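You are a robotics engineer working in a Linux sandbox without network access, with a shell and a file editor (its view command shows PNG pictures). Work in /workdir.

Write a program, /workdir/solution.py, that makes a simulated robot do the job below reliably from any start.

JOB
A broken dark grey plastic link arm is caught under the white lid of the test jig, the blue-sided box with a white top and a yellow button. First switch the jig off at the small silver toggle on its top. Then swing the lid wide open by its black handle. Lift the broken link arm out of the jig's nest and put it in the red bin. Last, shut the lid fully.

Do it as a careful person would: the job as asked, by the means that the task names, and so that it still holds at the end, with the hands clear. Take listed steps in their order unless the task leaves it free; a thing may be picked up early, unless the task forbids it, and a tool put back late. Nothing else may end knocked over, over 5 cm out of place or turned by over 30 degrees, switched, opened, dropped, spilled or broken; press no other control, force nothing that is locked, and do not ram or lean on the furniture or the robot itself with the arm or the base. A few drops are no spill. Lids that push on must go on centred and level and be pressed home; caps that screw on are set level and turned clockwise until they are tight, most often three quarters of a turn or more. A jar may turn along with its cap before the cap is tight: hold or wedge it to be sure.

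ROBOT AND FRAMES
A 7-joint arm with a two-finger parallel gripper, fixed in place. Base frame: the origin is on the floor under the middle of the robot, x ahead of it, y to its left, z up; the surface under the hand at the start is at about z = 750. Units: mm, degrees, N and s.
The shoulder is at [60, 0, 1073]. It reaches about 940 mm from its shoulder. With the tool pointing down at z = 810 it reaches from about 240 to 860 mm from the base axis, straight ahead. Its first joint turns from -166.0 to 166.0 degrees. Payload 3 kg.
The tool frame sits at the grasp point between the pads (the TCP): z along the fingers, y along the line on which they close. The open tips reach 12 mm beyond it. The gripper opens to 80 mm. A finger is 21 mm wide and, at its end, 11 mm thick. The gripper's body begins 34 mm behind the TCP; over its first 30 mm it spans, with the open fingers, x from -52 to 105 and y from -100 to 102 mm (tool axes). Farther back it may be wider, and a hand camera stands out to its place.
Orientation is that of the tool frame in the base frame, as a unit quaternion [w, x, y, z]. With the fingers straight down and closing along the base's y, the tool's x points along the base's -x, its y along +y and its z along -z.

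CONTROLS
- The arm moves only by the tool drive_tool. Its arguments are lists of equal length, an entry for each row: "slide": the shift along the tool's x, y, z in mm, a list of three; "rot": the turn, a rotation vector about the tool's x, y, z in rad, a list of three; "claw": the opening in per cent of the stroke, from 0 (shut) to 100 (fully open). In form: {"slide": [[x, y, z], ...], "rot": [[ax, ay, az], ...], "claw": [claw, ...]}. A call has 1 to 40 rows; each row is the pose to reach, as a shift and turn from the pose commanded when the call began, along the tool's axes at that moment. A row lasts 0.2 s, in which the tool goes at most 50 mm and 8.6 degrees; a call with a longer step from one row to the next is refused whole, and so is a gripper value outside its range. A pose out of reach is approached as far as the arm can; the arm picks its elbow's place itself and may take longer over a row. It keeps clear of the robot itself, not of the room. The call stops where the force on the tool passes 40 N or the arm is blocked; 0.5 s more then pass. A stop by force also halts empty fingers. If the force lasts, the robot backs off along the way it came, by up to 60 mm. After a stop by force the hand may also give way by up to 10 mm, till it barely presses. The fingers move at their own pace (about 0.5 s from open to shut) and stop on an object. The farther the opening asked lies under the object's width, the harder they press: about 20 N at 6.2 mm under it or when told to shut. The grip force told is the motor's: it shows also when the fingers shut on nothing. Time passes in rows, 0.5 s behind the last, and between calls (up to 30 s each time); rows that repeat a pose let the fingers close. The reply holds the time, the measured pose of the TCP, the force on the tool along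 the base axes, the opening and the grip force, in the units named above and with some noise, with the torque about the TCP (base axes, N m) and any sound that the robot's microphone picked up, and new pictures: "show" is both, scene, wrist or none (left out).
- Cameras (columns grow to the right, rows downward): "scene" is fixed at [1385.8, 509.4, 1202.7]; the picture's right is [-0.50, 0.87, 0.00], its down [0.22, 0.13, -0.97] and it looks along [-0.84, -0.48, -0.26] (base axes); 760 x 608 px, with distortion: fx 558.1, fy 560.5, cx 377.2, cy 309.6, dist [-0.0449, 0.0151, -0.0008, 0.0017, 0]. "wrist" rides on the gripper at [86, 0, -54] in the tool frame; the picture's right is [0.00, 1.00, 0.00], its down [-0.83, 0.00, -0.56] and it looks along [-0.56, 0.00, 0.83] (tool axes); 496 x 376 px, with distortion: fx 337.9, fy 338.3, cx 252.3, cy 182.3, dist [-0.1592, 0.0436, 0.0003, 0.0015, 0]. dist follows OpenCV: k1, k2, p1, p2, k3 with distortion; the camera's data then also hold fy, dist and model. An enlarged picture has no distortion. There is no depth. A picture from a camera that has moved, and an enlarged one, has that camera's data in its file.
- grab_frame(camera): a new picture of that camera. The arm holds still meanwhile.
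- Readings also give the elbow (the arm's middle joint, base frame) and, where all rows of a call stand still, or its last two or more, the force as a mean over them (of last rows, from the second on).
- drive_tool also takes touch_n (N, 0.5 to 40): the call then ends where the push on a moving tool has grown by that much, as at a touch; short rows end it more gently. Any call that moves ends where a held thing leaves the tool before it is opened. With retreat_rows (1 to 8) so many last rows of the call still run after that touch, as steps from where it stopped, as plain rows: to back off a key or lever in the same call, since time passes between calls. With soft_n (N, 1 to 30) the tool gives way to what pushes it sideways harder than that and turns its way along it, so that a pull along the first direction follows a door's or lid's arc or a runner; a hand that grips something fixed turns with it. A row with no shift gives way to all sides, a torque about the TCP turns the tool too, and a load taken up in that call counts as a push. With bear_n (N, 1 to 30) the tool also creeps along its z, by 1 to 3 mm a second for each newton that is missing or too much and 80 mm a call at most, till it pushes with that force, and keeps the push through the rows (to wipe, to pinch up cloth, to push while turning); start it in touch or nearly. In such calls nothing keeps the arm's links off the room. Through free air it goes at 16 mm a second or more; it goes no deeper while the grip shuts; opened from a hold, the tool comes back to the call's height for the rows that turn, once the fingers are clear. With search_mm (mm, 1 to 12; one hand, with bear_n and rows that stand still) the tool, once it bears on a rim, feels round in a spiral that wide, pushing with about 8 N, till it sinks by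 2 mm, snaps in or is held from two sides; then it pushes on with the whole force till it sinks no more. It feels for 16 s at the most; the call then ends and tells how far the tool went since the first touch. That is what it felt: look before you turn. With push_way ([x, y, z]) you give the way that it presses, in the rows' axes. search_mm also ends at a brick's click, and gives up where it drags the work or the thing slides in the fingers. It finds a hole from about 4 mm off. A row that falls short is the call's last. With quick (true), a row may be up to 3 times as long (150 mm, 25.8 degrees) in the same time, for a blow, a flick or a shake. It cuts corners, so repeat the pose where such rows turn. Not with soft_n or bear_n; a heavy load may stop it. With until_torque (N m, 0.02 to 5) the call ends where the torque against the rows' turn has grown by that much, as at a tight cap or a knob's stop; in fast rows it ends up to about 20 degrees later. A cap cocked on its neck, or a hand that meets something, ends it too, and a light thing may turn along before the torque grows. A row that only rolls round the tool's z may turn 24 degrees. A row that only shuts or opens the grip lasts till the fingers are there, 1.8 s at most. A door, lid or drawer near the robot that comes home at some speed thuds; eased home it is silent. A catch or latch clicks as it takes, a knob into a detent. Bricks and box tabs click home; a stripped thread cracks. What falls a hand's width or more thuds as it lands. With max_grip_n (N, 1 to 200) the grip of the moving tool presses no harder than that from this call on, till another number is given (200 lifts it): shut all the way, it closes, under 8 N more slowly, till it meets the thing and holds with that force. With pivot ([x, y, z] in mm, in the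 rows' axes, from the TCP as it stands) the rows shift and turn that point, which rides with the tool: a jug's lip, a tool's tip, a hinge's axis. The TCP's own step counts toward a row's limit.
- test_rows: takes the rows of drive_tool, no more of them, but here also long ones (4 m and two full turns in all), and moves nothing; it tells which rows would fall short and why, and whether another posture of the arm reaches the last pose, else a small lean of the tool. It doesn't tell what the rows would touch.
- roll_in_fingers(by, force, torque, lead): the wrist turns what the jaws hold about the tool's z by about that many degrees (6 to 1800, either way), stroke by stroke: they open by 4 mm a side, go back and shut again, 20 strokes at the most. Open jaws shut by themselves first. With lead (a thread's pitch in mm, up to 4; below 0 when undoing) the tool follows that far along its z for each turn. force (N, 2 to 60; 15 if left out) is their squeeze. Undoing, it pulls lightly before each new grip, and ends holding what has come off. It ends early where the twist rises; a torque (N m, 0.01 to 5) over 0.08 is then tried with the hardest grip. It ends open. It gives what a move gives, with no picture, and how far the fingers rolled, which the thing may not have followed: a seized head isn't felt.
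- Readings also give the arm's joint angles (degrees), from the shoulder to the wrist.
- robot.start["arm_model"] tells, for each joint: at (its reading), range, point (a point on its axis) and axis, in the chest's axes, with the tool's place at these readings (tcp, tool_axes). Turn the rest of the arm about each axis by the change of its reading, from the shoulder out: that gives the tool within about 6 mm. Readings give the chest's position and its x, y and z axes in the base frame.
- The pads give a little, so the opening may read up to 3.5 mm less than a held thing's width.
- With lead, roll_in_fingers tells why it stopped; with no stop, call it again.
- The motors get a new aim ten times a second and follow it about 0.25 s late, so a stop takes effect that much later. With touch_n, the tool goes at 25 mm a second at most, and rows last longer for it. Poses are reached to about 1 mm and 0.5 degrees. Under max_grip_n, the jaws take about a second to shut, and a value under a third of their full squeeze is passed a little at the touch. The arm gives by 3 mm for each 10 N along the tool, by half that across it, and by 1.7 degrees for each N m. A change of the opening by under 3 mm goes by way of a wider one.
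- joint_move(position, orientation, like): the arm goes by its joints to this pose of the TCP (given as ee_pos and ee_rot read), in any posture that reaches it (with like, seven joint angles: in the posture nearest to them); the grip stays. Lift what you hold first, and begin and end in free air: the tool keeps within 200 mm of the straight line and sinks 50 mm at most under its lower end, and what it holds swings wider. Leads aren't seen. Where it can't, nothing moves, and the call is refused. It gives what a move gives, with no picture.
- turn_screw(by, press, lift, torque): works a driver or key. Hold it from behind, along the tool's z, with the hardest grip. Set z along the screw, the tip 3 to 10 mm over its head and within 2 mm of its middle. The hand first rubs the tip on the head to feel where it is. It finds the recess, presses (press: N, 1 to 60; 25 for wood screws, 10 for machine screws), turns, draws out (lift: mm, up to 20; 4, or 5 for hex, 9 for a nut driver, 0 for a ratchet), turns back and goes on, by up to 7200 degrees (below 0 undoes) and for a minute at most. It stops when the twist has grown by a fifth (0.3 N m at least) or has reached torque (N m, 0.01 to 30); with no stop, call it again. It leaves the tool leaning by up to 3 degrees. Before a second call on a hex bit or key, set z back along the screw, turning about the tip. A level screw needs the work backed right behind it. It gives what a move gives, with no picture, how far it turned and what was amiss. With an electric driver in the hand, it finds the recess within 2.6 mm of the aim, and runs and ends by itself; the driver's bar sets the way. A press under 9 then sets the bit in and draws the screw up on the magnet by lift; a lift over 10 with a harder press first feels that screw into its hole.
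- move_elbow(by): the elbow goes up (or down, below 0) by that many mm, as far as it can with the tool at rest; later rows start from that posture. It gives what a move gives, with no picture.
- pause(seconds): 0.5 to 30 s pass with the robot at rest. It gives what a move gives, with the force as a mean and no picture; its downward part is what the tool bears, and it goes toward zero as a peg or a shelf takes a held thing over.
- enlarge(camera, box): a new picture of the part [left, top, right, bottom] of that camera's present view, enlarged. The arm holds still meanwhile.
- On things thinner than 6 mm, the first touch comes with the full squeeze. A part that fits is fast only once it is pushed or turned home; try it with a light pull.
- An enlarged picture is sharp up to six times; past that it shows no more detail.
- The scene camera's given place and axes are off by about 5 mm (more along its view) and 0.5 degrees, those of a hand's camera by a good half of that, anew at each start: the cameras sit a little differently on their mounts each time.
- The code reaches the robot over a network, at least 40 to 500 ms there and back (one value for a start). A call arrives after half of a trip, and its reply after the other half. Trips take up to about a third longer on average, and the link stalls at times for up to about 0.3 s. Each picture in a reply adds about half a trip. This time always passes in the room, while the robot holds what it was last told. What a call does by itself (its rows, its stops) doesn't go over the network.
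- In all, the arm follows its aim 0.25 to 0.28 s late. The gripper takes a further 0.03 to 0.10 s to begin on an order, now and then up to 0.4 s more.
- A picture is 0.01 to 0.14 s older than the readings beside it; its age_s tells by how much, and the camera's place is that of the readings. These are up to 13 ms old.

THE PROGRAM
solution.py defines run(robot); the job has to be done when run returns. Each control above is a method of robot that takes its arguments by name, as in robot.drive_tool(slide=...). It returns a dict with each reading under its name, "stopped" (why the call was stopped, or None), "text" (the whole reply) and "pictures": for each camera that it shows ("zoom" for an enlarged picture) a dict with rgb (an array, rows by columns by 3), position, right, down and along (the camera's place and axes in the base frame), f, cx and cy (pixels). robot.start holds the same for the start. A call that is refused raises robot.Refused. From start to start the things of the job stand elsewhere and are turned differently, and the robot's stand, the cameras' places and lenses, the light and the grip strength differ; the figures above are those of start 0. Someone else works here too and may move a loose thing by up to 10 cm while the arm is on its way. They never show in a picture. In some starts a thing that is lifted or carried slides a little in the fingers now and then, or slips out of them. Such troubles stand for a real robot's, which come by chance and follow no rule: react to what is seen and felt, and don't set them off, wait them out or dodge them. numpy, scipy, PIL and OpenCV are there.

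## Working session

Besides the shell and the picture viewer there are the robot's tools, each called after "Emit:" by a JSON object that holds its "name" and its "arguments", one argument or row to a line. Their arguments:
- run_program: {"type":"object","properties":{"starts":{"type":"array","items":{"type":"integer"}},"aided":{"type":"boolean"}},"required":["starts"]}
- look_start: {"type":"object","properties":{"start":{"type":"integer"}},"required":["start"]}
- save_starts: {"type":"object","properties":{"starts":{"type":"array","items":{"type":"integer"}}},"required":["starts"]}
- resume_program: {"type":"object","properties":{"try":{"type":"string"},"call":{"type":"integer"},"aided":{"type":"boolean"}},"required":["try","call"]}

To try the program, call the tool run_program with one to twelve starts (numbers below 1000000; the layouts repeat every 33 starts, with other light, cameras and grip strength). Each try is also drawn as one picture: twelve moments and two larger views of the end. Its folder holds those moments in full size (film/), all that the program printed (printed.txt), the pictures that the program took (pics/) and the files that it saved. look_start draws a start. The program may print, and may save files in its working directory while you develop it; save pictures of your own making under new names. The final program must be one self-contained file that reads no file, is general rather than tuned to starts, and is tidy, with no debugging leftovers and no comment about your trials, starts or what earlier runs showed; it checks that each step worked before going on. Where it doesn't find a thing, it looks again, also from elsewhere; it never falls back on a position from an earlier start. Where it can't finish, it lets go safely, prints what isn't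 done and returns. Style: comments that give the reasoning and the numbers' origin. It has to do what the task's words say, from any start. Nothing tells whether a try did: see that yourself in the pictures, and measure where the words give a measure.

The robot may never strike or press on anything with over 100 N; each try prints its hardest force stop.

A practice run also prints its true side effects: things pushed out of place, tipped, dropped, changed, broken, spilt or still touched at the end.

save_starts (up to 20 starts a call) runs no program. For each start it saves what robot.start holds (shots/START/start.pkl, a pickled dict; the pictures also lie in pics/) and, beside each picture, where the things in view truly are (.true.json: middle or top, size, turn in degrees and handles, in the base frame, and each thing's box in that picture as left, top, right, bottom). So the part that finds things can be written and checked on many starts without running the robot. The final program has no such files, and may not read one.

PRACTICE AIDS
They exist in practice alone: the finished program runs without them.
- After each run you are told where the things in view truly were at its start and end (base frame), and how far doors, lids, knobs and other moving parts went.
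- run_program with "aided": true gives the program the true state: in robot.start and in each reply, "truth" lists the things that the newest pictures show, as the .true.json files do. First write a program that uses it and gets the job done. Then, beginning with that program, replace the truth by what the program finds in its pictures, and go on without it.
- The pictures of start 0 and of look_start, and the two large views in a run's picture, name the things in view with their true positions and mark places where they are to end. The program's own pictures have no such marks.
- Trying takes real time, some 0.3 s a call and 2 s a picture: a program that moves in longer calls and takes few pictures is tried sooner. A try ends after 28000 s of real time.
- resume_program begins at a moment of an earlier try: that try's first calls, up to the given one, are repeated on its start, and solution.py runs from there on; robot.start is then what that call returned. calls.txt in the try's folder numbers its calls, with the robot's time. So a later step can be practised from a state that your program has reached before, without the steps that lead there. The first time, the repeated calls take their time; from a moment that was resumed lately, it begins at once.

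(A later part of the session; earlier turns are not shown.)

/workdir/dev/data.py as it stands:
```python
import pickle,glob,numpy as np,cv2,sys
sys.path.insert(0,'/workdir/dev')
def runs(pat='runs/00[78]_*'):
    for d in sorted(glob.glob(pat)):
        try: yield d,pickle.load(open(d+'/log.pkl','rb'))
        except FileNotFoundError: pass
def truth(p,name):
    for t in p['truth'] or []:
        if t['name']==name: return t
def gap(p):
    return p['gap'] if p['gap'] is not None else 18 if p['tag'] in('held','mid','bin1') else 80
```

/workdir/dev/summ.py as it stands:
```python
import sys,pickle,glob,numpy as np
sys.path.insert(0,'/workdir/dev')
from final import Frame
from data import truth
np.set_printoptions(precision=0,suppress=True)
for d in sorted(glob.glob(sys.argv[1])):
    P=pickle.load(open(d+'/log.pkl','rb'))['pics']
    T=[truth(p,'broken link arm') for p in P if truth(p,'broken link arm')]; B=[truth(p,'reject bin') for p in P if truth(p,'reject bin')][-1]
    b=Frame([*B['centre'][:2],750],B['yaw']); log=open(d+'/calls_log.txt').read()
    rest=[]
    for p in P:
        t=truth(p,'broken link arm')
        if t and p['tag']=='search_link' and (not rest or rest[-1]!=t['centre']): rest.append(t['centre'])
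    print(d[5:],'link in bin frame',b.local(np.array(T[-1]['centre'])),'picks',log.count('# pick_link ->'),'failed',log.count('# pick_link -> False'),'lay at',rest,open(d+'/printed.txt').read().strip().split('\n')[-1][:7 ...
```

Emit:
{"name": "run_program", "arguments": {
  "starts": [18,19,20,21,24,28,29,14],
  "aided": true
}}

```text
start 18: the program ran to its end; ended at 201 s after 80 calls; force stops 0; side effects: none; picture: runs/020_start18/film.png
truly, at the start (base frame, mm): pad tester switch middle [594.0, -528.0, 799.0], turned to 22.0 degrees (shut -22.0, open 22.0); tester lid middle [610.0, -425.0, 814.0], turned to 11.8 degrees (shut 0.0, open 105.0); broken link arm middle [593.0, -420.0, 793.0], turned 0.0 degrees; reject bin middle [788.0, 426.0, 812.0], turned 176.0 degrees
truly, at the end (base frame, mm): pad tester switch middle [582.0, -528.0, 799.0], turned to -22.0 degrees (shut -22.0, open 22.0); tester lid middle [608.0, -425.0, 801.0], turned to -0.0 degrees (shut 0.0, open 105.0); broken link arm middle [796.0, 470.0, 763.0], turned -35.0 degrees; reject bin middle [788.0, 426.0, 813.0], turned 176.0 degrees; test button middle [530.0, -528.0, 794.0], slid to -0.0 (shut 0.0, open 4.0); wide cable end middle [607.0, -634.0, 754.0], turned 141.0 degrees; small cable end middle [644.0, -650.0, 753.0], turned 131.0 degrees; wide cable end middle [675.0, -637.0, 754.0], turned 125.0 degrees; empty pulp tray middle [565.0, -180.0, 801.0], turned -88.0 degrees; loose lead end middle [655.0, -686.0, 754.0]; speed dial middle [828.0, -435.0, 825.0], turned to 0.0 degrees (shut -120.0, open 120.0); small cable end middle [707.0, -655.0, 753.0], turned 115.0 degrees; wide cable end middle [740.0, -621.0, 754.0], turned 111.0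 degrees; direction switch middle [834.0, -492.0, 824.0], turned to 22.0 degrees (shut -22.0, open 22.0); loose lead end middle [674.0, -693.0, 754.0]; stop button middle [825.0, -378.0, 819.0], slid to -0.0 (shut 0.0, open 4.0)
truly, parts that move: pad tester switch turns from -22 (shut) to 22 (open) degrees: 22 at the start, -22 to 22 on the way, -22 at the end; tester lid turns from 0 (shut) to 105 (open) degrees: 11.8 at the start, -0 to 103.5 on the way, -0 at the end; check scale tare button slides from 0 (shut) to 2 (open) mm: -0 at the start, -0 to -0 on the way, -0 at the end; swivel collar turns from -90 (shut) to 90 (open) degrees: -0 at the start, -0 to -0 on the way, -0 at the end; start button slides from 0 (shut) to 4 (open) mm: -0 at the start, -0 to -0 on the way, -0 at the end; test button slides from 0 (shut) to 4 (open) mm: -0 at the start, -0 to -0 on the way, -0 at the end; speed dial turns from -120 (shut) to 120 (open) degrees: 0 at the start, 0 to 0 on the way, 0 at the end; stop button slides from 0 (shut) to 4 (open) mm: -0 at the start, -0 to -0 on the way, -0 at the end
drop rows [10]
dropped at row 10 of call carry_link 8 3
raise carry_link Slipped('the link has slipped') [ 387. -425.  923.] 90.8
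Done: the jig is off, the link is in the red bin and the lid is shut.

start 19: the program ran to its end; ended at 213 s after 82 calls; force stops 0; side effects: none; picture: runs/020_start19/film.png
truly, at the start (base frame, mm): pad tester switch middle [594.0, -578.0, 799.0], turned to 22.0 degrees (shut -22.0, open 22.0); tester lid middle [610.0, -475.0, 814.0], turned to 11.8 degrees (shut 0.0, open 105.0); broken link arm middle [593.0, -470.0, 793.0], turned 0.0 degrees; reject bin middle [802.0, 403.0, 812.0], turned 11.0 degrees; empty pulp tray middle [565.0, -230.0, 801.0], turned -88.0 degrees; check scale tare button middle [499.0, -30.0, 769.0], slid to -0.0 (shut 0.0, open 2.0); swivel collar middle [845.0, -52.0, 894.0], turned to -0.0 degrees (shut -90.0, open 90.0)
truly, at the end (base frame, mm): pad tester switch middle [582.0, -578.0, 799.0], turned to -22.0 degrees (shut -22.0, open 22.0); tester lid middle [608.0, -475.0, 801.0], turned to -0.0 degrees (shut 0.0, open 105.0); reject bin middle [801.0, 403.0, 813.0], turned 11.0 degrees; test button middle [530.0, -578.0, 794.0], slid to -0.0 (shut 0.0, open 4.0); wide cable end middle [607.0, -684.0, 754.0], turned 141.0 degrees; small cable end middle [644.0, -700.0, 753.0], turned 131.0 degrees; wide cable end middle [675.0, -687.0, 754.0], turned 125.0 degrees; empty pulp tray middle [565.0, -230.0, 801.0], turned -88.0 degrees; loose lead end middle [655.0, -736.0, 754.0]; speed dial middle [828.0, -485.0, 825.0], turned to 0.0 degrees (shut -120.0, open 120.0); small cable end middle [707.0, -705.0, 753.0], turned 115.0 degrees; wide cable end middle [740.0, -671.0, 754.0], turned 111.0 degrees; direction switch middle [834.0, -542.0, 824.0], turned to 22.0 degrees (shut -22.0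, open 22.0); loose lead end middle [674.0, -743.0, 754.0]; stop button middle [825.0, -428.0, 819.0], slid to -0.0 (shut 0.0, open 4.0); start button middle [825.0, -382.0, 819.0], slid to -0.0 (shut 0.0, open 4.0)
truly, parts that move: pad tester switch turns from -22 (shut) to 22 (open) degrees: 22 at the start, -22 to 22 on the way, -22 at the end; tester lid turns from 0 (shut) to 105 (open) degrees: 11.8 at the start, -0 to 103.4 on the way, -0 at the end; check scale tare button slides from 0 (shut) to 2 (open) mm: -0 at the start, -0 to -0 on the way, -0 at the end; swivel collar turns from -90 (shut) to 90 (open) degrees: -0 at the start, -0 to -0 on the way, -0 at the end; lead tester switch turns from -22 (shut) to 22 (open) degrees: -22 at the start, -22 to -22 on the way, -22 at the end; speed dial turns from -120 (shut) to 120 (open) degrees: 0 at the start, 0 to 0 on the way, 0 at the end; stop button slides from 0 (shut) to 4 (open) mm: -0 at the start, -0 to -0 on the way, -0 at the end; direction switch turns from -22 (shut) to 22 (open) degrees: 22 at the start, 22 to 22 on the way, 22 at the end
drop rows [45]
dropped at row 45 of call carry_link 37 12
raise carry_link Slipped('the link has slipped') [368. 167. 870.] 101.6
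Done: the jig is off, the link is in the red bin and the lid is shut.

start 20: the program ran to its end; ended at 237 s after 79 calls; force stops 0; side effects: none; picture: runs/020_start20/film.png
truly, at the start (base frame, mm): pad tester switch middle [594.0, -578.0, 799.0], turned to 22.0 degrees (shut -22.0, open 22.0); tester lid middle [610.0, -475.0, 814.0], turned to 11.8 degrees (shut 0.0, open 105.0); broken link arm middle [593.0, -470.0, 793.0], turned 0.0 degrees; reject bin middle [809.0, 332.0, 812.0], turned 0.0 degrees; check scale tare button middle [499.0, -30.0, 769.0], slid to -0.0 (shut 0.0, open 2.0); lot card block middle [545.0, 198.0, 756.0], turned 0.0 degrees; check scale middle [585.0, 25.0, 759.0], turned -90.0 degrees; rubber stamp middle [650.0, 180.0, 789.0], turned -90.0 degrees
truly, at the end (base frame, mm): pad tester switch middle [582.0, -578.0, 799.0], turned to -22.0 degrees (shut -22.0, open 22.0); tester lid middle [608.0, -475.0, 801.0], turned to -0.0 degrees (shut 0.0, open 105.0); broken link arm middle [821.0, 391.0, 762.0], turned 128.0 degrees; reject bin middle [809.0, 332.0, 813.0], turned 0.0 degrees; test button middle [530.0, -578.0, 794.0], slid to -0.0 (shut 0.0, open 4.0); wide cable end middle [607.0, -684.0, 754.0], turned 141.0 degrees; small cable end middle [644.0, -700.0, 753.0], turned 131.0 degrees; wide cable end middle [675.0, -687.0, 754.0], turned 125.0 degrees; empty pulp tray middle [565.0, -230.0, 801.0], turned -88.0 degrees; loose lead end middle [655.0, -736.0, 754.0]; speed dial middle [828.0, -485.0, 825.0], turned to 0.0 degrees (shut -120.0, open 120.0); small cable end middle [707.0, -705.0, 753.0], turned 115.0 degrees; wide cable end middle [740.0, -671.0, 754.0], turned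 111.0 degrees; loose lead end middle [674.0, -743.0, 754.0]; direction switch middle [834.0, -542.0, 824.0], turned to 22.0 degrees (shut -22.0, open 22.0); stop button middle [825.0, -428.0, 819.0], slid to -0.0 (shut 0.0, open 4.0)
truly, parts that move: pad tester switch turns from -22 (shut) to 22 (open) degrees: 22 at the start, -22 to 22 on the way, -22 at the end; tester lid turns from 0 (shut) to 105 (open) degrees: 11.8 at the start, -0 to 102.2 on the way, -0 at the end; check scale tare button slides from 0 (shut) to 2 (open) mm: -0 at the start, -0 to -0 on the way, -0 at the end; swivel collar turns from -90 (shut) to 90 (open) degrees: -0 at the start, -0 to -0 on the way, -0 at the end; lead tester switch turns from -22 (shut) to 22 (open) degrees: -22 at the start, -22 to -22 on the way, -22 at the end; test button slides from 0 (shut) to 4 (open) mm: -0 at the start, -0 to -0 on the way, -0 at the end; speed dial turns from -120 (shut) to 120 (open) degrees: 0 at the start, 0 to 0 on the way, 0 at the end; stop button slides from 0 (shut) to 4 (open) mm: -0 at the start, -0 to -0 on the way, -0 at the end
drop rows [3]
dropped at row 3 of call carry_link 7 3
raise carry_link Slipped('the link has slipped') [ 561. -470.  863.] 103.8
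Done: the jig is off, the link is in the red bin and the lid is shut.

start 21: the program ran to its end; ended at 380 s after 131 calls; force stops 0; side effects: none; picture: runs/020_start21/film.png
truly, at the start (base frame, mm): pad tester switch middle [594.0, -578.0, 799.0], turned to 22.0 degrees (shut -22.0, open 22.0); tester lid middle [610.0, -475.0, 814.0], turned to 11.8 degrees (shut 0.0, open 105.0); broken link arm middle [593.0, -470.0, 793.0], turned 0.0 degrees; reject bin middle [815.0, 359.0, 812.0], turned 15.0 degrees
truly, at the end (base frame, mm): pad tester switch middle [582.0, -578.0, 799.0], turned to -22.0 degrees (shut -22.0, open 22.0); tester lid middle [608.0, -475.0, 801.0], turned to -0.0 degrees (shut 0.0, open 105.0); reject bin middle [815.0, 359.0, 813.0], turned 15.0 degrees; test button middle [530.0, -578.0, 794.0], slid to -0.0 (shut 0.0, open 4.0); wide cable end middle [607.0, -684.0, 754.0], turned 141.0 degrees; small cable end middle [644.0, -700.0, 753.0], turned 131.0 degrees; wide cable end middle [675.0, -687.0, 754.0], turned 125.0 degrees; empty pulp tray middle [570.0, -229.0, 801.0], turned -86.0 degrees; loose lead end middle [654.0, -736.0, 754.0]; speed dial middle [828.0, -485.0, 825.0], turned to 0.0 degrees (shut -120.0, open 120.0); small cable end middle [707.0, -705.0, 753.0], turned 115.0 degrees; direction switch middle [834.0, -542.0, 824.0], turned to 22.0 degrees (shut -22.0, open 22.0); wide cable end middle [740.0, -671.0, 754.0], turned 111.0 degrees; stop button middle [825.0, -428.0, 819.0], slid to -0.0 (shut 0.0, open 4.0); loose lead end middle [674.0, -744.0, 754.0]; start button middle [825.0, -382.0, 819.0], slid to -0.0 (shut 0.0, open 4.0)
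truly, parts that move: pad tester switch turns from -22 (shut) to 22 (open) degrees: 22 at the start, -22 to 22 on the way, -22 at the end; tester lid turns from 0 (shut) to 105 (open) degrees: 11.8 at the start, -0 to 104.6 on the way, -0 at the end; check scale tare button slides from 0 (shut) to 2 (open) mm: -0 at the start, -0 to -0 on the way, -0 at the end; swivel collar turns from -90 (shut) to 90 (open) degrees: -0 at the start, -0 to -0 on the way, -0 at the end; lead tester switch turns from -22 (shut) to 22 (open) degrees: -22 at the start, -22 to -22 on the way, -22 at the end; test button slides from 0 (shut) to 4 (open) mm: -0 at the start, -0 to -0 on the way, -0 at the end; speed dial turns from -120 (shut) to 120 (open) degrees: 0 at the start, 0 to 0 on the way, 0 at the end; stop button slides from 0 (shut) to 4 (open) mm: -0 at the start, -0 to -0 on the way, -0 at the end
drop rows [75]
raise carry_link Slipped('the link has slipped') [ 402. -148.  920.] 95.3
dropped at row 75 of call lay_link_in_bin 18 0
raise lay_link_in_bin Slipped('the link has slipped') [832. 372. 982.] 152.4
raise lay_link_in_bin Slipped('the link has slipped') [642. 288. 981.] 219.4
raise carry_link Slipped('the link has slipped') [520. 259. 837.] 256.6
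Done: the jig is off, the link is in the red bin and the lid is shut.

start 24: the program ran to its end; ended at 209 s after 79 calls; force stops 0; side effects: none; picture: runs/020_start24/film.png
truly, at the start (base frame, mm): pad tester switch middle [594.0, -628.0, 799.0], turned to 22.0 degrees (shut -22.0, open 22.0); tester lid middle [610.0, -525.0, 814.0], turned to 11.8 degrees (shut 0.0, open 105.0); broken link arm middle [593.0, -520.0, 793.0], turned 0.0 degrees; reject bin middle [815.0, 382.0, 812.0], turned -179.0 degrees
truly, at the end (base frame, mm): pad tester switch middle [582.0, -628.0, 799.0], turned to -22.0 degrees (shut -22.0, open 22.0); tester lid middle [608.0, -525.0, 801.0], turned to -0.0 degrees (shut 0.0, open 105.0); reject bin middle [813.0, 383.0, 813.0], turned -178.0 degrees; test button middle [530.0, -628.0, 794.0], slid to -0.0 (shut 0.0, open 4.0); wide cable end middle [607.0, -734.0, 754.0], turned 141.0 degrees; small cable end middle [644.0, -750.0, 753.0], turned 131.0 degrees; wide cable end middle [675.0, -737.0, 754.0], turned 125.0 degrees; empty pulp tray middle [565.0, -280.0, 801.0], turned -88.0 degrees; loose lead end middle [655.0, -786.0, 754.0]; speed dial middle [828.0, -535.0, 825.0], turned to 0.0 degrees (shut -120.0, open 120.0); small cable end middle [707.0, -755.0, 753.0], turned 115.0 degrees; wide cable end middle [740.0, -721.0, 754.0], turned 111.0 degrees; loose lead end middle [674.0, -793.0, 754.0]; direction switch middle [834.0, -592.0, 824.0], turned to 22.0 degrees (shut -22.0, open 22.0); stop button middle [825.0, -478.0, 819.0], slid to -0.0 (shut 0.0, open 4.0); emergency stop knob middle [845.0, -658.0, 840.0], slid to 0.0 (shut 0.0, open 8.0)
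truly, parts that move: pad tester switch turns from -22 (shut) to 22 (open) degrees: 22 at the start, -22 to 22 on the way, -22 at the end; tester lid turns from 0 (shut) to 105 (open) degrees: 11.8 at the start, -0 to 100.9 on the way, -0 at the end; check scale tare button slides from 0 (shut) to 2 (open) mm: -0 at the start, -0 to -0 on the way, -0 at the end; swivel collar turns from -90 (shut) to 90 (open) degrees: -0 at the start, -0 to -0 on the way, -0 at the end; test button slides from 0 (shut) to 4 (open) mm: -0 at the start, -0 to -0 on the way, -0 at the end; speed dial turns from -120 (shut) to 120 (open) degrees: 0 at the start, 0 to 0 on the way, 0 at the end; stop button slides from 0 (shut) to 4 (open) mm: -0 at the start, -0 to -0 on the way, -0 at the end; direction switch turns from -22 (shut) to 22 (open) degrees: 22 at the start, 22 to 22 on the way, 22 at the end
drop rows [8]
dropped at row 8 of call carry_link 8 1
raise carry_link Slipped('the link has slipped') [ 384. -525.  920.] 93.4
Done: the jig is off, the link is in the red bin and the lid is shut.

start 28: the program ran to its end; ended at 301 s after 107 calls; force stops 0; side effects: none; picture: runs/020_start28/film.png
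truly, at the start (base frame, mm): pad tester switch middle [594.0, -578.0, 799.0], turned to 22.0 degrees (shut -22.0, open 22.0); tester lid middle [610.0, -475.0, 814.0], turned to 11.8 degrees (shut 0.0, open 105.0); broken link arm middle [593.0, -470.0, 793.0], turned 0.0 degrees; reject bin middle [823.0, 441.0, 812.0], turned -4.0 degrees
truly, at the end (base frame, mm): pad tester switch middle [582.0, -578.0, 799.0], turned to -22.0 degrees (shut -22.0, open 22.0); tester lid middle [608.0, -475.0, 801.0], turned to -0.0 degrees (shut 0.0, open 105.0); reject bin middle [823.0, 441.0, 813.0], turned -4.0 degrees; test button middle [530.0, -578.0, 794.0], slid to -0.0 (shut 0.0, open 4.0); wide cable end middle [607.0, -684.0, 754.0], turned 141.0 degrees; small cable end middle [644.0, -700.0, 753.0], turned 131.0 degrees; wide cable end middle [675.0, -687.0, 754.0], turned 125.0 degrees; empty pulp tray middle [565.0, -230.0, 801.0], turned -88.0 degrees; loose lead end middle [655.0, -736.0, 754.0]; speed dial middle [828.0, -485.0, 825.0], turned to 0.0 degrees (shut -120.0, open 120.0); small cable end middle [707.0, -705.0, 753.0], turned 115.0 degrees; wide cable end middle [740.0, -671.0, 754.0], turned 111.0 degrees; direction switch middle [834.0, -542.0, 824.0], turned to 22.0 degrees (shut -22.0, open 22.0); loose lead end middle [674.0, -743.0, 754.0]; stop button middle [825.0, -428.0, 819.0], slid to -0.0 (shut 0.0, open 4.0); emergency stop knob middle [845.0, -608.0, 840.0], slid to 0.0 (shut 0.0, open 8.0)
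truly, parts that move: pad tester switch turns from -22 (shut) to 22 (open) degrees: 22 at the start, -22 to 22 on the way, -22 at the end; tester lid turns from 0 (shut) to 105 (open) degrees: 11.8 at the start, -0 to 101.9 on the way, -0 at the end; check scale tare button slides from 0 (shut) to 2 (open) mm: -0 at the start, -0 to -0 on the way, -0 at the end; swivel collar turns from -90 (shut) to 90 (open) degrees: -0 at the start, -0 to -0 on the way, -0 at the end; lead tester switch turns from -22 (shut) to 22 (open) degrees: -22 at the start, -22 to -22 on the way, -22 at the end; speed dial turns from -120 (shut) to 120 (open) degrees: 0 at the start, 0 to 0 on the way, 0 at the end; stop button slides from 0 (shut) to 4 (open) mm: -0 at the start, -0 to -0 on the way, -0 at the end; direction switch turns from -22 (shut) to 22 (open) degrees: 22 at the start, 22 to 22 on the way, 22 at the end
drop rows [66]
dropped at row 66 of call carry_link 37 33
raise carry_link Slipped('the link has slipped') [371. 150. 879.] 101.9
raise carry_link Slipped('the link has slipped') [412.  76. 826.] 139.3
raise carry_link Slipped('the link has slipped') [422.  66. 827.] 184.3
Done: the jig is off, the link is in the red bin and the lid is shut.

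start 29: the program ran to its end; ended at 210 s after 82 calls; force stops 0; side effects: none; picture: runs/020_start29/film.png
truly, at the start (base frame, mm): pad tester switch middle [594.0, -578.0, 799.0], turned to 22.0 degrees (shut -22.0, open 22.0); tester lid middle [610.0, -475.0, 814.0], turned to 11.8 degrees (shut 0.0, open 105.0); broken link arm middle [593.0, -470.0, 793.0], turned 0.0 degrees; reject bin middle [803.0, 397.0, 812.0], turned -179.0 degrees; check scale tare button middle [499.0, -30.0, 769.0], slid to -0.0 (shut 0.0, open 2.0); check scale middle [585.0, 25.0, 759.0], turned -90.0 degrees; lot card block middle [545.0, 198.0, 756.0], turned 0.0 degrees; rubber stamp middle [650.0, 180.0, 789.0], turned -90.0 degrees
truly, at the end (base frame, mm): pad tester switch middle [582.0, -578.0, 799.0], turned to -22.0 degrees (shut -22.0, open 22.0); tester lid middle [608.0, -475.0, 801.0], turned to -0.0 degrees (shut 0.0, open 105.0); reject bin middle [803.0, 397.0, 813.0], turned -179.0 degrees; test button middle [530.0, -578.0, 794.0], slid to -0.0 (shut 0.0, open 4.0); wide cable end middle [607.0, -684.0, 754.0], turned 141.0 degrees; small cable end middle [644.0, -700.0, 753.0], turned 131.0 degrees; wide cable end middle [675.0, -687.0, 754.0], turned 125.0 degrees; empty pulp tray middle [565.0, -230.0, 801.0], turned -88.0 degrees; loose lead end middle [655.0, -736.0, 754.0]; speed dial middle [828.0, -485.0, 825.0], turned to 0.0 degrees (shut -120.0, open 120.0); small cable end middle [707.0, -705.0, 753.0], turned 115.0 degrees; wide cable end middle [740.0, -671.0, 754.0], turned 111.0 degrees; direction switch middle [834.0, -542.0, 824.0], turned to 22.0 degrees (shut -22.0, open 22.0); loose lead end middle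 [674.0, -743.0, 754.0]; stop button middle [825.0, -428.0, 819.0], slid to -0.0 (shut 0.0, open 4.0); start button middle [825.0, -382.0, 819.0], slid to -0.0 (shut 0.0, open 4.0)
truly, parts that move: pad tester switch turns from -22 (shut) to 22 (open) degrees: 22 at the start, -22 to 22 on the way, -22 at the end; tester lid turns from 0 (shut) to 105 (open) degrees: 11.8 at the start, -0 to 104.6 on the way, -0 at the end; check scale tare button slides from 0 (shut) to 2 (open) mm: -0 at the start, -0 to -0 on the way, -0 at the end; swivel collar turns from -90 (shut) to 90 (open) degrees: -0 at the start, -0 to -0 on the way, -0 at the end; lead tester switch turns from -22 (shut) to 22 (open) degrees: -22 at the start, -22 to -22 on the way, -22 at the end; test button slides from 0 (shut) to 4 (open) mm: -0 at the start, -0 to -0 on the way, -0 at the end; speed dial turns from -120 (shut) to 120 (open) degrees: 0 at the start, 0 to 0 on the way, 0 at the end; stop button slides from 0 (shut) to 4 (open) mm: -0 at the start, -0 to -0 on the way, -0 at the end
drop rows [45]
dropped at row 45 of call carry_link 37 12
raise carry_link Slipped('the link has slipped') [370. 163. 870.] 102.3
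Done: the jig is off, the link is in the red bin and the lid is shut.

start 14: the program ran to its end; ended at 244 s after 91 calls; force stops 0; side effects: none; picture: runs/020_start14/film.png
truly, at the start (base frame, mm): pad tester switch middle [594.0, -578.0, 799.0], turned to 22.0 degrees (shut -22.0, open 22.0); tester lid middle [610.0, -475.0, 814.0], turned to 11.8 degrees (shut 0.0, open 105.0); broken link arm middle [593.0, -470.0, 793.0], turned 0.0 degrees; reject bin middle [831.0, 408.0, 812.0], turned 1.0 degrees; empty pulp tray middle [565.0, -230.0, 801.0], turned -88.0 degrees
truly, at the end (base frame, mm): pad tester switch middle [582.0, -578.0, 799.0], turned to -22.0 degrees (shut -22.0, open 22.0); tester lid middle [608.0, -475.0, 801.0], turned to -0.0 degrees (shut 0.0, open 105.0); reject bin middle [831.0, 408.0, 813.0], turned 1.0 degrees; test button middle [530.0, -578.0, 794.0], slid to -0.0 (shut 0.0, open 4.0); wide cable end middle [607.0, -684.0, 754.0], turned 141.0 degrees; small cable end middle [644.0, -700.0, 753.0], turned 131.0 degrees; wide cable end middle [675.0, -687.0, 754.0], turned 125.0 degrees; empty pulp tray middle [565.0, -230.0, 801.0], turned -88.0 degrees; loose lead end middle [654.0, -736.0, 754.0]; speed dial middle [828.0, -485.0, 825.0], turned to 0.0 degrees (shut -120.0, open 120.0); small cable end middle [707.0, -705.0, 753.0], turned 115.0 degrees; wide cable end middle [740.0, -671.0, 754.0], turned 111.0 degrees; direction switch middle [834.0, -542.0, 824.0], turned to 22.0 degrees (shut -22.0, open 22.0); loose lead end middle [674.0, -744.0, 754.0]; stop button middle [825.0, -428.0, 819.0], slid to -0.0 (shut 0.0, open 4.0); emergency stop knob middle [845.0, -608.0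, 840.0], slid to 0.0 (shut 0.0, open 8.0)
truly, parts that move: pad tester switch turns from -22 (shut) to 22 (open) degrees: 22 at the start, -22 to 22 on the way, -22 at the end; tester lid turns from 0 (shut) to 105 (open) degrees: 11.8 at the start, -0 to 104 on the way, -0 at the end; check scale tare button slides from 0 (shut) to 2 (open) mm: -0 at the start, -0 to -0 on the way, -0 at the end; swivel collar turns from -90 (shut) to 90 (open) degrees: -0 at the start, -0 to -0 on the way, -0 at the end; lead tester switch turns from -22 (shut) to 22 (open) degrees: -22 at the start, -22 to -22 on the way, -22 at the end; test button slides from 0 (shut) to 4 (open) mm: -0 at the start, -0 to -0 on the way, -0 at the end; speed dial turns from -120 (shut) to 120 (open) degrees: 0 at the start, 0 to 0 on the way, 0 at the end; stop button slides from 0 (shut) to 4 (open) mm: -0 at the start, -0 to -0 on the way, -0 at the end
drop rows [7]
dropped at row 7 of call carry_link 8 0
raise carry_link Slipped('the link has slipped') [ 386. -475.  920.] 94.3
raise carry_link Slipped('the link has slipped') [ 409. -476.  913.] 130.9
Done: the jig is off, the link is in the red bin and the lid is shut.
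```

```bash
cd /workdir && python3 dev/summ.py 'runs/020_*' 2>&1 | head -40; wc -l dev/final.py; sed -n 1,330p dev/final.py
```

```text
020_start14 link in bin frame [ -7. -61.  12.] picks 3 failed 0 lay at [[592.0, -485.0, 797.0], [594.0, -438.0, 793.0]] Done: the jig is off, the link is in the red bin and the lid is shut.
020_start18 link in bin frame [ -5. -44.  13.] picks 2 failed 0 lay at [[358.0, -441.0, 758.0]] Done: the jig is off, the link is in the red bin and the lid is shut.
020_start19 link in bin frame [15. 27. 12.] picks 2 failed 0 lay at [[381.0, 43.0, 758.0]] Done: the jig is off, the link is in the red bin and the lid is shut.
020_start20 link in bin frame [12. 59. 12.] picks 2 failed 0 lay at [[596.0, -473.0, 793.0]] Done: the jig is off, the link is in the red bin and the lid is shut.
020_start21 link in bin frame [-16.  24.  12.] picks 5 failed 0 lay at [[372.0, -309.0, 759.0], [400.0, 141.0, 758.0], [510.0, 286.0, 758.0], [516.0, 276.0, 764.0]] Done: the jig is off, the link is in the red bin and the lid is shut.
020_start24 link in bin frame [18. 29. 12.] picks 2 failed 0 lay at [[585.0, -511.0, 797.0]] Done: the jig is off, the link is in the red bin and the lid is shut.
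020_start28 link in bin frame [  1. -42.  12.] picks 4 failed 0 lay at [[396.0, 98.0, 758.0], [405.0, 89.0, 758.0], [417.0, 49.0, 758.0]] Done: the jig is off, the link is in the red bin and the lid is shut.
020_start29 link in bin frame [ 13. -61.  12.] picks 2 failed 0 lay at [[401.0, 61.0, 758.0]] Done: the jig is off, the link is in the red bin and the lid is shut.
931 dev/final.py
"""Switch the test jig off, open its lid, put the broken link arm in the red bin, shut the lid.

Everything is found with the hand camera, by fitting the known shapes of the jig, the bin and the
link to its pictures. Every step is checked by eye or by feel, and repeated if it did not work.
Units are mm, degrees and N; places are in the base frame unless a comment says otherwise.
"""
import collections
import itertools

import cv2
import numpy as np
from scipy import ndimage, optimize
from scipy.spatial.transform import Rotation

X, Y, Z = np.eye(3)


class Unfinished(Exception):
    """A step cannot be done."""


class Slipped(Exception):
    """The link has left the fingers, somewhere on the way from the place since."""

    def __init__(self, since):
        super().__init__("the link has slipped")
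        self.since = since


# ---------------------------------------------------------------- geometry

def turn(axis, degrees):
    return Rotation.from_rotvec(np.radians(degrees) * np.asarray(axis, float)).as_matrix()


def angle_between(rot_a, rot_b):
    return np.degrees(Rotation.from_matrix(rot_a.T @ rot_b).magnitude())


def heading(vector):
    return np.degrees(np.arctan2(vector[1], vector[0]))


def box_points(xs, ys, zs, spacing=1000.0):
    """A grid that fills a box; without a spacing, just its corners."""
    axes = [np.linspace(low, high, int((high - low) / spacing) + 2) for low, high in (xs, ys, zs)]
    return np.unique(list(itertools.product(*axes)), axis=0)


def within(points, area):
    (x0, x1), (y0, y1) = area
    return (x0 < points[..., 0]) & (points[..., 0] < x1) & (y0 < points[..., 1]) & (points[..., 1] < y1)


class Frame:
    """The place of an upright thing. Calling it takes the thing's own points to the base frame."""

    def __init__(self, origin, yaw):
        self.origin, self.yaw, self.axes = np.array(origin, float), yaw, turn(Z, yaw)

    def __call__(self, points):
        return self.origin + np.asarray(points, float) @ self.axes.T

    def local(self, points):
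        return (points - self.origin) @ self.axes


# ---------------------------------------------------------------- the robot and the things

# From the robot's description.
BENCH_Z = 750.0
SHOULDER = np.array([60.0, 0.0, 1073.0])
DOWN = np.diag([-1.0, 1.0, -1.0])  # fingers straight down, camera on the robot's side
EYE, GAZE = np.array([86.0, 0.0, -54.0]), np.array([-0.562, 0.0, 0.827])  # hand camera, tool axes
HAND = np.vstack([  # points on the hand's outline, tool axes
    box_points((-11, 11), (-42, 42), (-34, 12), 14),  # fingers, half open
    box_points((-25, 25), (-102, 102), (-34, -34), 12),  # palm
    box_points((-32, 32), (-102, 102), (-100, -100), 30),  # back of the body
    box_points((-53, -30), (-15, 15), (-86, -50), 30),  # block opposite the camera
    box_points((74, 108), (-14, 14), (-86, -52), 16),  # camera
    box_points((30, 74), (0, 0), (-78, -78), 12)])  # its bracket
BODY = HAND[HAND[:, 2] <= -34]
FOLDED, REACH = 230.0, 716.0  # span of wrist_distance; the elbow's stops are at about 205 and 724

# The jig, as measured on it. The origin is on its white top under the middle of the hinge;
# x runs from the handle to the hinge and y along the hinge, away from the controls.
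PLATE_Z = BENCH_Z + 35.0
PLATE = (-170, 5), (-135, 65)
DISPLAY = (-38, -13), (-130, -69)  # black, with READY in yellow while the jig is on
NEST = (-135, 25), (-55, 55)  # takes in the lid and the 10 mm rails round the nest
NEST_FLOOR = (-120, -21), (-42, 42)  # inside the rails, with 2 mm to spare
BUTTON, TOGGLE = np.array([-140.0, -103.0, 13.0]), np.array([-82.0, -103.0, 27.0])  # their tops
HINGE = np.array([0.0, 0.0, 15.0])
HANDLE = np.array([-108.7, 0.0, 31.4])  # middle of the 8 mm bar, from the hinge, lid shut
LID_LIP = np.array([-114.0, 0.0, 5.0])  # outer front edge of the 10 mm lid, likewise
KEEP_OFF = [(((x - 18, x + 18), (y - 18, y + 18)), z + 4) for x, y, z in (BUTTON, TOGGLE)]
KEEP_OFF += [(((-12, 70), (-55, 55)), 140)]  # the open lid

LINK = box_points((-48, 48), (-9.5, 9.5), (-8, 8))  # 96 x 19 x 16 mm
LINK_SEEN = 11.0  # pictures see its outline about this far above what it lies on

# The bin is 150 x 235 x 125 mm with a low front wall. Its outline is that of four convex parts.
# The foot is taken smaller, since the glossy walls mirror the bench there and do not look red.
BIN_HEIGHT = 125.0
BIN_FLOOR = (-71, 71), (-113, 113)
BIN_PARTS = [np.vstack([box_points((-68, 68), (-109, 109), (0, 0)), box_points((-70, 70), (-115, 112), (66, 66))])]
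BIN_PARTS += [np.vstack([box_points(xs, ys, (0, 0)) * 0.925, box_points(xs, ys, (BIN_HEIGHT, BIN_HEIGHT))])
              for xs, ys in (((-74, 74), (112, 116)), ((-74, -70), (-119, 116)), ((70, 74), (-119, 116)))]


def bearing(point):
    return heading(point - SHOULDER)


def around(azimuth, radius, z):
    """A point given by its bearing and distance from the shoulder's axis."""
    return SHOULDER * [1, 1, 0] + turn(Z, azimuth) @ [radius, 0, z]


def attitude(yaw, lean=0.0, toward=0.0):
    """The hand turned by yaw about the vertical, its fingers then leant toward a heading."""
    return turn(turn(Z, toward) @ Y, -lean) @ turn(Z, yaw) @ DOWN


def yaw_and_tilt(pos, rot):
    """Splits an attitude up again, with the yaw unwrapped into the span of the last joint."""
    axis = np.cross(-Z, rot[:, 2])
    tilt = axis / max(np.linalg.norm(axis), 1e-9) * np.arccos(np.clip(-rot[2, 2], -1, 1))
    yaw = heading(-(Rotation.from_rotvec(-tilt).as_matrix() @ rot)[:, 0])
    return (yaw - bearing(pos) + 135.0) % 360.0 - 135.0 + bearing(pos), tilt


def wrist_distance(pos, rot):
    """From shoulder to wrist centre, which the arm model puts 207 mm behind the TCP and 88 aside."""
    to_shoulder = SHOULDER - (pos - 207.0 * rot[:, 2])
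    along = to_shoulder @ rot[:, 2]
    return np.hypot(along, np.sqrt((to_shoulder ** 2).sum(-1) - along ** 2) - 88.0)


def view_pose(target, rot, distance):
    return target - rot @ (EYE + distance * GAZE), rot


def release_pose(bin_, link, clearance):
    """The pose that holds the link (points in tool axes) lowest in the bin, clear of the walls.

    The hand is wider than the bin and the bin is far off, so the fingers lean outward, and the
    camera, which that lean lifts only on the outer side, is turned to there.
    """
    outward, spots = bearing(bin_.origin), box_points((-60, 60), (-100, 100), (0, 0), 10.5)
    mouth = np.array([71, 104]) - clearance  # half the opening, less the lip at the back
    lowest, best = np.inf, None
    for spin, lean, aside in itertools.product(range(110, 186, 15), (10, 20, 30, 40), (-30, 0, 30)):
        rot = attitude(outward + spin, lean, outward + aside)
        hand, held = HAND @ rot.T @ bin_.axes, link @ rot.T @ bin_.axes
        places = spots[(np.abs(spots[:, None, :2] + held[:, :2]) < mouth - 5).all((1, 2))]
        inside = (np.abs(places[:, None, :2] + hand[:, :2]) < mouth).all(2)
        height = (np.where(inside, 10, BIN_HEIGHT + 10) - hand[:, 2]).max(1, initial=0)
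        height = np.maximum(height, 7 - held[:, 2].min())  # 3 mm over the 4 mm floor
        pos = bin_(places) + np.outer(height, Z)
        level = np.where(wrist_distance(pos, rot) < REACH - 10, height + held[:, 2].mean(), np.inf)
        if level.min(initial=np.inf) < lowest:
            lowest, best = level.min(), (pos[level.argmin()], rot)
    if best is None:
        raise Unfinished("the red bin is out of reach")
    return best


# ---------------------------------------------------------------- seeing

class View:
    """A picture of the hand camera. mount corrects its seat: a shift and a turn in its own axes."""

    def __init__(self, picture, mount, gap, held):
        self.rgb = picture["rgb"].astype(np.float32)
        self.white = self.rgb.min(2)  # high only on what is both bright and colourless
        r, g, b = np.moveaxis(self.rgb, 2, 0)
        self.yellow = (b < 0.6 * g) & (g > 0.62 * r) & (g < 1.15 * r) & (r > 70)
        self.red = (r > 1.25 * np.maximum(g, b) + 3) & (g - b < 0.2 * (r - b))  # not brown or orange
        tall = ((r > g) & (r > 1.2 * b)) | (b > 1.3 * g)  # the colours of tray, stamp and bins
        self.tall = ndimage.binary_opening(tall, np.ones((13, 13)))  # less the lot card's blue stripe
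        self.focus = np.array([picture["f"], picture["fy"]])
        self.middle = np.array([picture["cx"], picture["cy"]])
        self.dist = np.array(picture["dist"], float)
        self.given = np.array(picture["position"]), np.array([picture[k] for k in ("right", "down", "along")])
        self.remount(mount)
        # The fingers and the link in them (its corners in tool axes) hide part of the picture.
        inner = gap / 2 - 4 if gap > 70 else 0
        finger = np.vstack([box_points((-14, 14), (inner, gap / 2 + 15), (16, 16)),
                            box_points((-16, 16), (inner, gap / 2 + 34), (-25, -25))])
        self.clear = np.ones(self.white.shape, np.uint8)
        for part in [finger, finger * [1, -1, 1]] + ([] if held is None else [1.25 * held]):
            corners = self.lens((part - EYE) @ np.array([Y, np.cross(GAZE, Y), GAZE]).T)
            cv2.fillConvexPoly(self.clear, cv2.convexHull(corners.astype(np.int32)), 0)

    def remount(self, mount):
        place, axes = self.given
        self.place, self.axes = place + mount[:3] @ axes, turn(mount[3:], 1.0) @ axes

    def lens(self, local):
        x, y = np.moveaxis(local[..., :2] / np.maximum(local[..., 2:], 1e-3), -1, 0)
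        k1, k2, p1, p2, k3 = self.dist
        r = np.minimum(x * x + y * y, 1.2)  # past the corners the polynomial may fold back
        gain = 1 + k1 * r + k2 * r ** 2 + k3 * r ** 3
        bent = [x * gain + 2 * p1 * x * y + p2 * (r + 2 * x * x), y * gain + p1 * (r + 2 * y * y) + 2 * p2 * x * y]
        return np.stack(bent, -1) * self.focus + self.middle

    def pixels(self, points):
        return self.lens((points - self.place) @ self.axes.T)

    def rays(self, pixels):
        """The pixels' directions in the camera's axes, scaled to a depth of 1."""
        matrix = np.vstack([np.c_[np.diag(self.focus), self.middle], Z])
        flat = cv2.undistortPoints(np.array(pixels, float).reshape(-1, 1, 2), matrix, self.dist)[:, 0]
        return np.c_[flat, np.ones(len(flat))]

    def at_height(self, pixels, z):
        rays = self.rays(pixels) @ self.axes
        return self.place + rays * (z - self.place[2]) / rays[:, 2:]

    def sample(self, image, points):
        """The values of an image, or of a stack of them, where these points show; NaN where they do not."""
        where = np.moveaxis(self.pixels(points)[..., ::-1], -1, 0)
        layers = np.where(self.clear, image, np.nan).reshape(-1, *self.clear.shape)
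        values = [ndimage.map_coordinates(layer, where, order=1, cval=np.nan) for layer in layers]
        return np.reshape(values, image.shape[:-2] + points.shape[:-1])


def spot_jig(view):
    """Tries every yellow blob as the button, and turns the top's light and dark pattern round it."""
    grid = box_points((-185, 20), (-150, 80), (0, 0), 5.0)
    grid = grid[~within(grid, NEST)]
    light = within(grid, PLATE) & ~within(grid, DISPLAY) & (np.linalg.norm((grid - BUTTON)[:, :2], axis=1) > 12)
    _, _, stats, middles = cv2.connectedComponentsWithStats(view.yellow.astype(np.uint8))
    best, found = 0.6, None  # the jig correlates by about 0.8, other things by 0.4 at most
    for middle in middles[1:][stats[1:, cv2.CC_STAT_AREA] >= 25]:
        button = view.at_height(middle, PLATE_Z + BUTTON[2])[0]
        frames = [Frame(button - turn(Z, yaw) @ BUTTON, yaw) for yaw in range(-180, 180, 3)]
        for frame, seen in zip(frames, view.sample(view.white, np.array([f(grid) for f in frames]))):
            shown = np.isfinite(seen)
            score = np.corrcoef(seen[shown], light[shown])[0, 1] if shown.mean() > 0.7 else 0.0
            if score > best:
                best, found = score, frame
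    return found


def jig_edges():
    """Points on the edges of the white top and of the display, and their normals from light to dark."""
    points, normals = [], []
    for ((x0, x1), (y0, y1)), sign in ((PLATE, 1), (DISPLAY, -1)):
        xs, ys = (x0 + 4, x1 - 4), (y0 + 4, y1 - 4)
        for side, normal in ((((x0, x0), ys), -X), (((x1, x1), ys), X), ((xs, (y0, y0)), -Y), ((xs, (y1, y1)), Y)):
            line = box_points(*side, (0, 0), 4.0)
            line = line[~within(line, NEST)]
            points += list(line)
            normals += [sign * normal] * len(line)
    return np.array(points), np.array(normals)


def find_edges(view, jig, points, normals, reach):
    """Which of the edge points show within reach of where they should, and at which pixels."""
    steps = np.arange(-reach - 1, reach + 1.01, 0.2)
    profile = view.sample(view.white, jig(points[:, None] + steps[:, None] * normals[:, None]))
    fall, steps = np.nan_to_num(profile[:, :-10] - profile[:, 10:]), steps[5:-5]  # over 2 mm
    peak = fall.max(1)
    weight = (np.abs(steps - steps[fall.argmax(1), None]) < 1.5) * np.maximum(fall - 0.6 * peak[:, None], 0) + 1e-9
    offset = weight @ steps / weight.sum(1)
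    shown = np.isfinite(profile).all(1) & (peak > 0.2 * np.nan_to_num(profile).max())
    return shown, view.pixels(jig(points + offset[:, None] * normals)[shown])


def fit_jig(views, jig):
    """Fits the jig's place and the camera's seat together; returns both, or None if they fit badly.

    The camera is off by more than the handle allows. That error turns with the hand and the jig
    does not, so pictures from several sides tell the two apart.
    """
    points, normals = jig_edges()
    spread = np.array([1, 3, 3, 6, 0.3, 0.3, 0.3])  # of the top's height and, as stated, of the seat

    def place(state):
        for view in views:
            view.remount(state[4:])
        return Frame(state[:3], state[3])

    def misfit(state):
        frame = place(state)
        offsets = [(frame.local(view.at_height(pixels, state[2])) - points[shown]) * normals[shown]
                   for view, (shown, pixels) in zip(views, marks)]
        return np.vstack(offsets).sum(1)

    def cost(state):
        soft = 0.15 * reach  # larger misfits are other edges, and count less
        return np.r_[soft * np.arcsinh(misfit(state) / soft) / 1.5, np.r_[state[2] - PLATE_Z, state[4:]] / spread]

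    state = np.r_[jig.origin, jig.yaw, np.zeros(6)]
    for reach in (12.0, 5.0, 2.0):
        marks = [find_edges(view, place(state), points, normals, reach) for view in views]
        if min(shown.mean() for shown, _ in marks) < 0.3:
            return None
        state = optimize.least_squares(cost, state).x
    if (np.abs(misfit(state)) < 0.7).sum() < 0.6 * len(points) * len(views):
        return None
    return place(state), state[4:]


def display_is_dark(view, jig):
    """READY covers a good tenth of the display; the lettering is all that is bright in red there."""
    (x0, x1), (y0, y1) = DISPLAY
    inside = view.sample(view.rgb[..., 0], jig(box_points((x0 + 4, x1 - 4), (y0 + 4, y1 - 4), (0, 0), 1.0)))
    return np.isfinite(inside).all() and (inside > 0.45 * top_colour(view, jig)[0]).mean() < 0.02


def top_colour(view, jig):
    """The colour of the jig's white top, which gives the camera's colour cast."""
    points = jig(box_points((-120, -50), (-130, -65), (0, 0), 8.0))
    return np.array([np.nanmedian(view.sample(view.rgb[..., k], points)) for k in range(3)])


def lid_angle(view, jig, upright):
    """The lid's angle, or None if it does not show.

    A low lid is measured by its handle, a black stripe on white. The handle of an upright one has
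    a dark background, so there the lid's white end is used, with the dark gap and handle beside it.
    """
    angles = np.arange(60, 112, 0.25) if upright else np.arange(-6, 70, 0.25)
    swings = np.array([turn(Y, angle) for angle in angles])

    def line(point):
        return jig(HINGE + (swings @ point)[:, None] + np.outer(np.arange(-22, 23, 4), Y))
```

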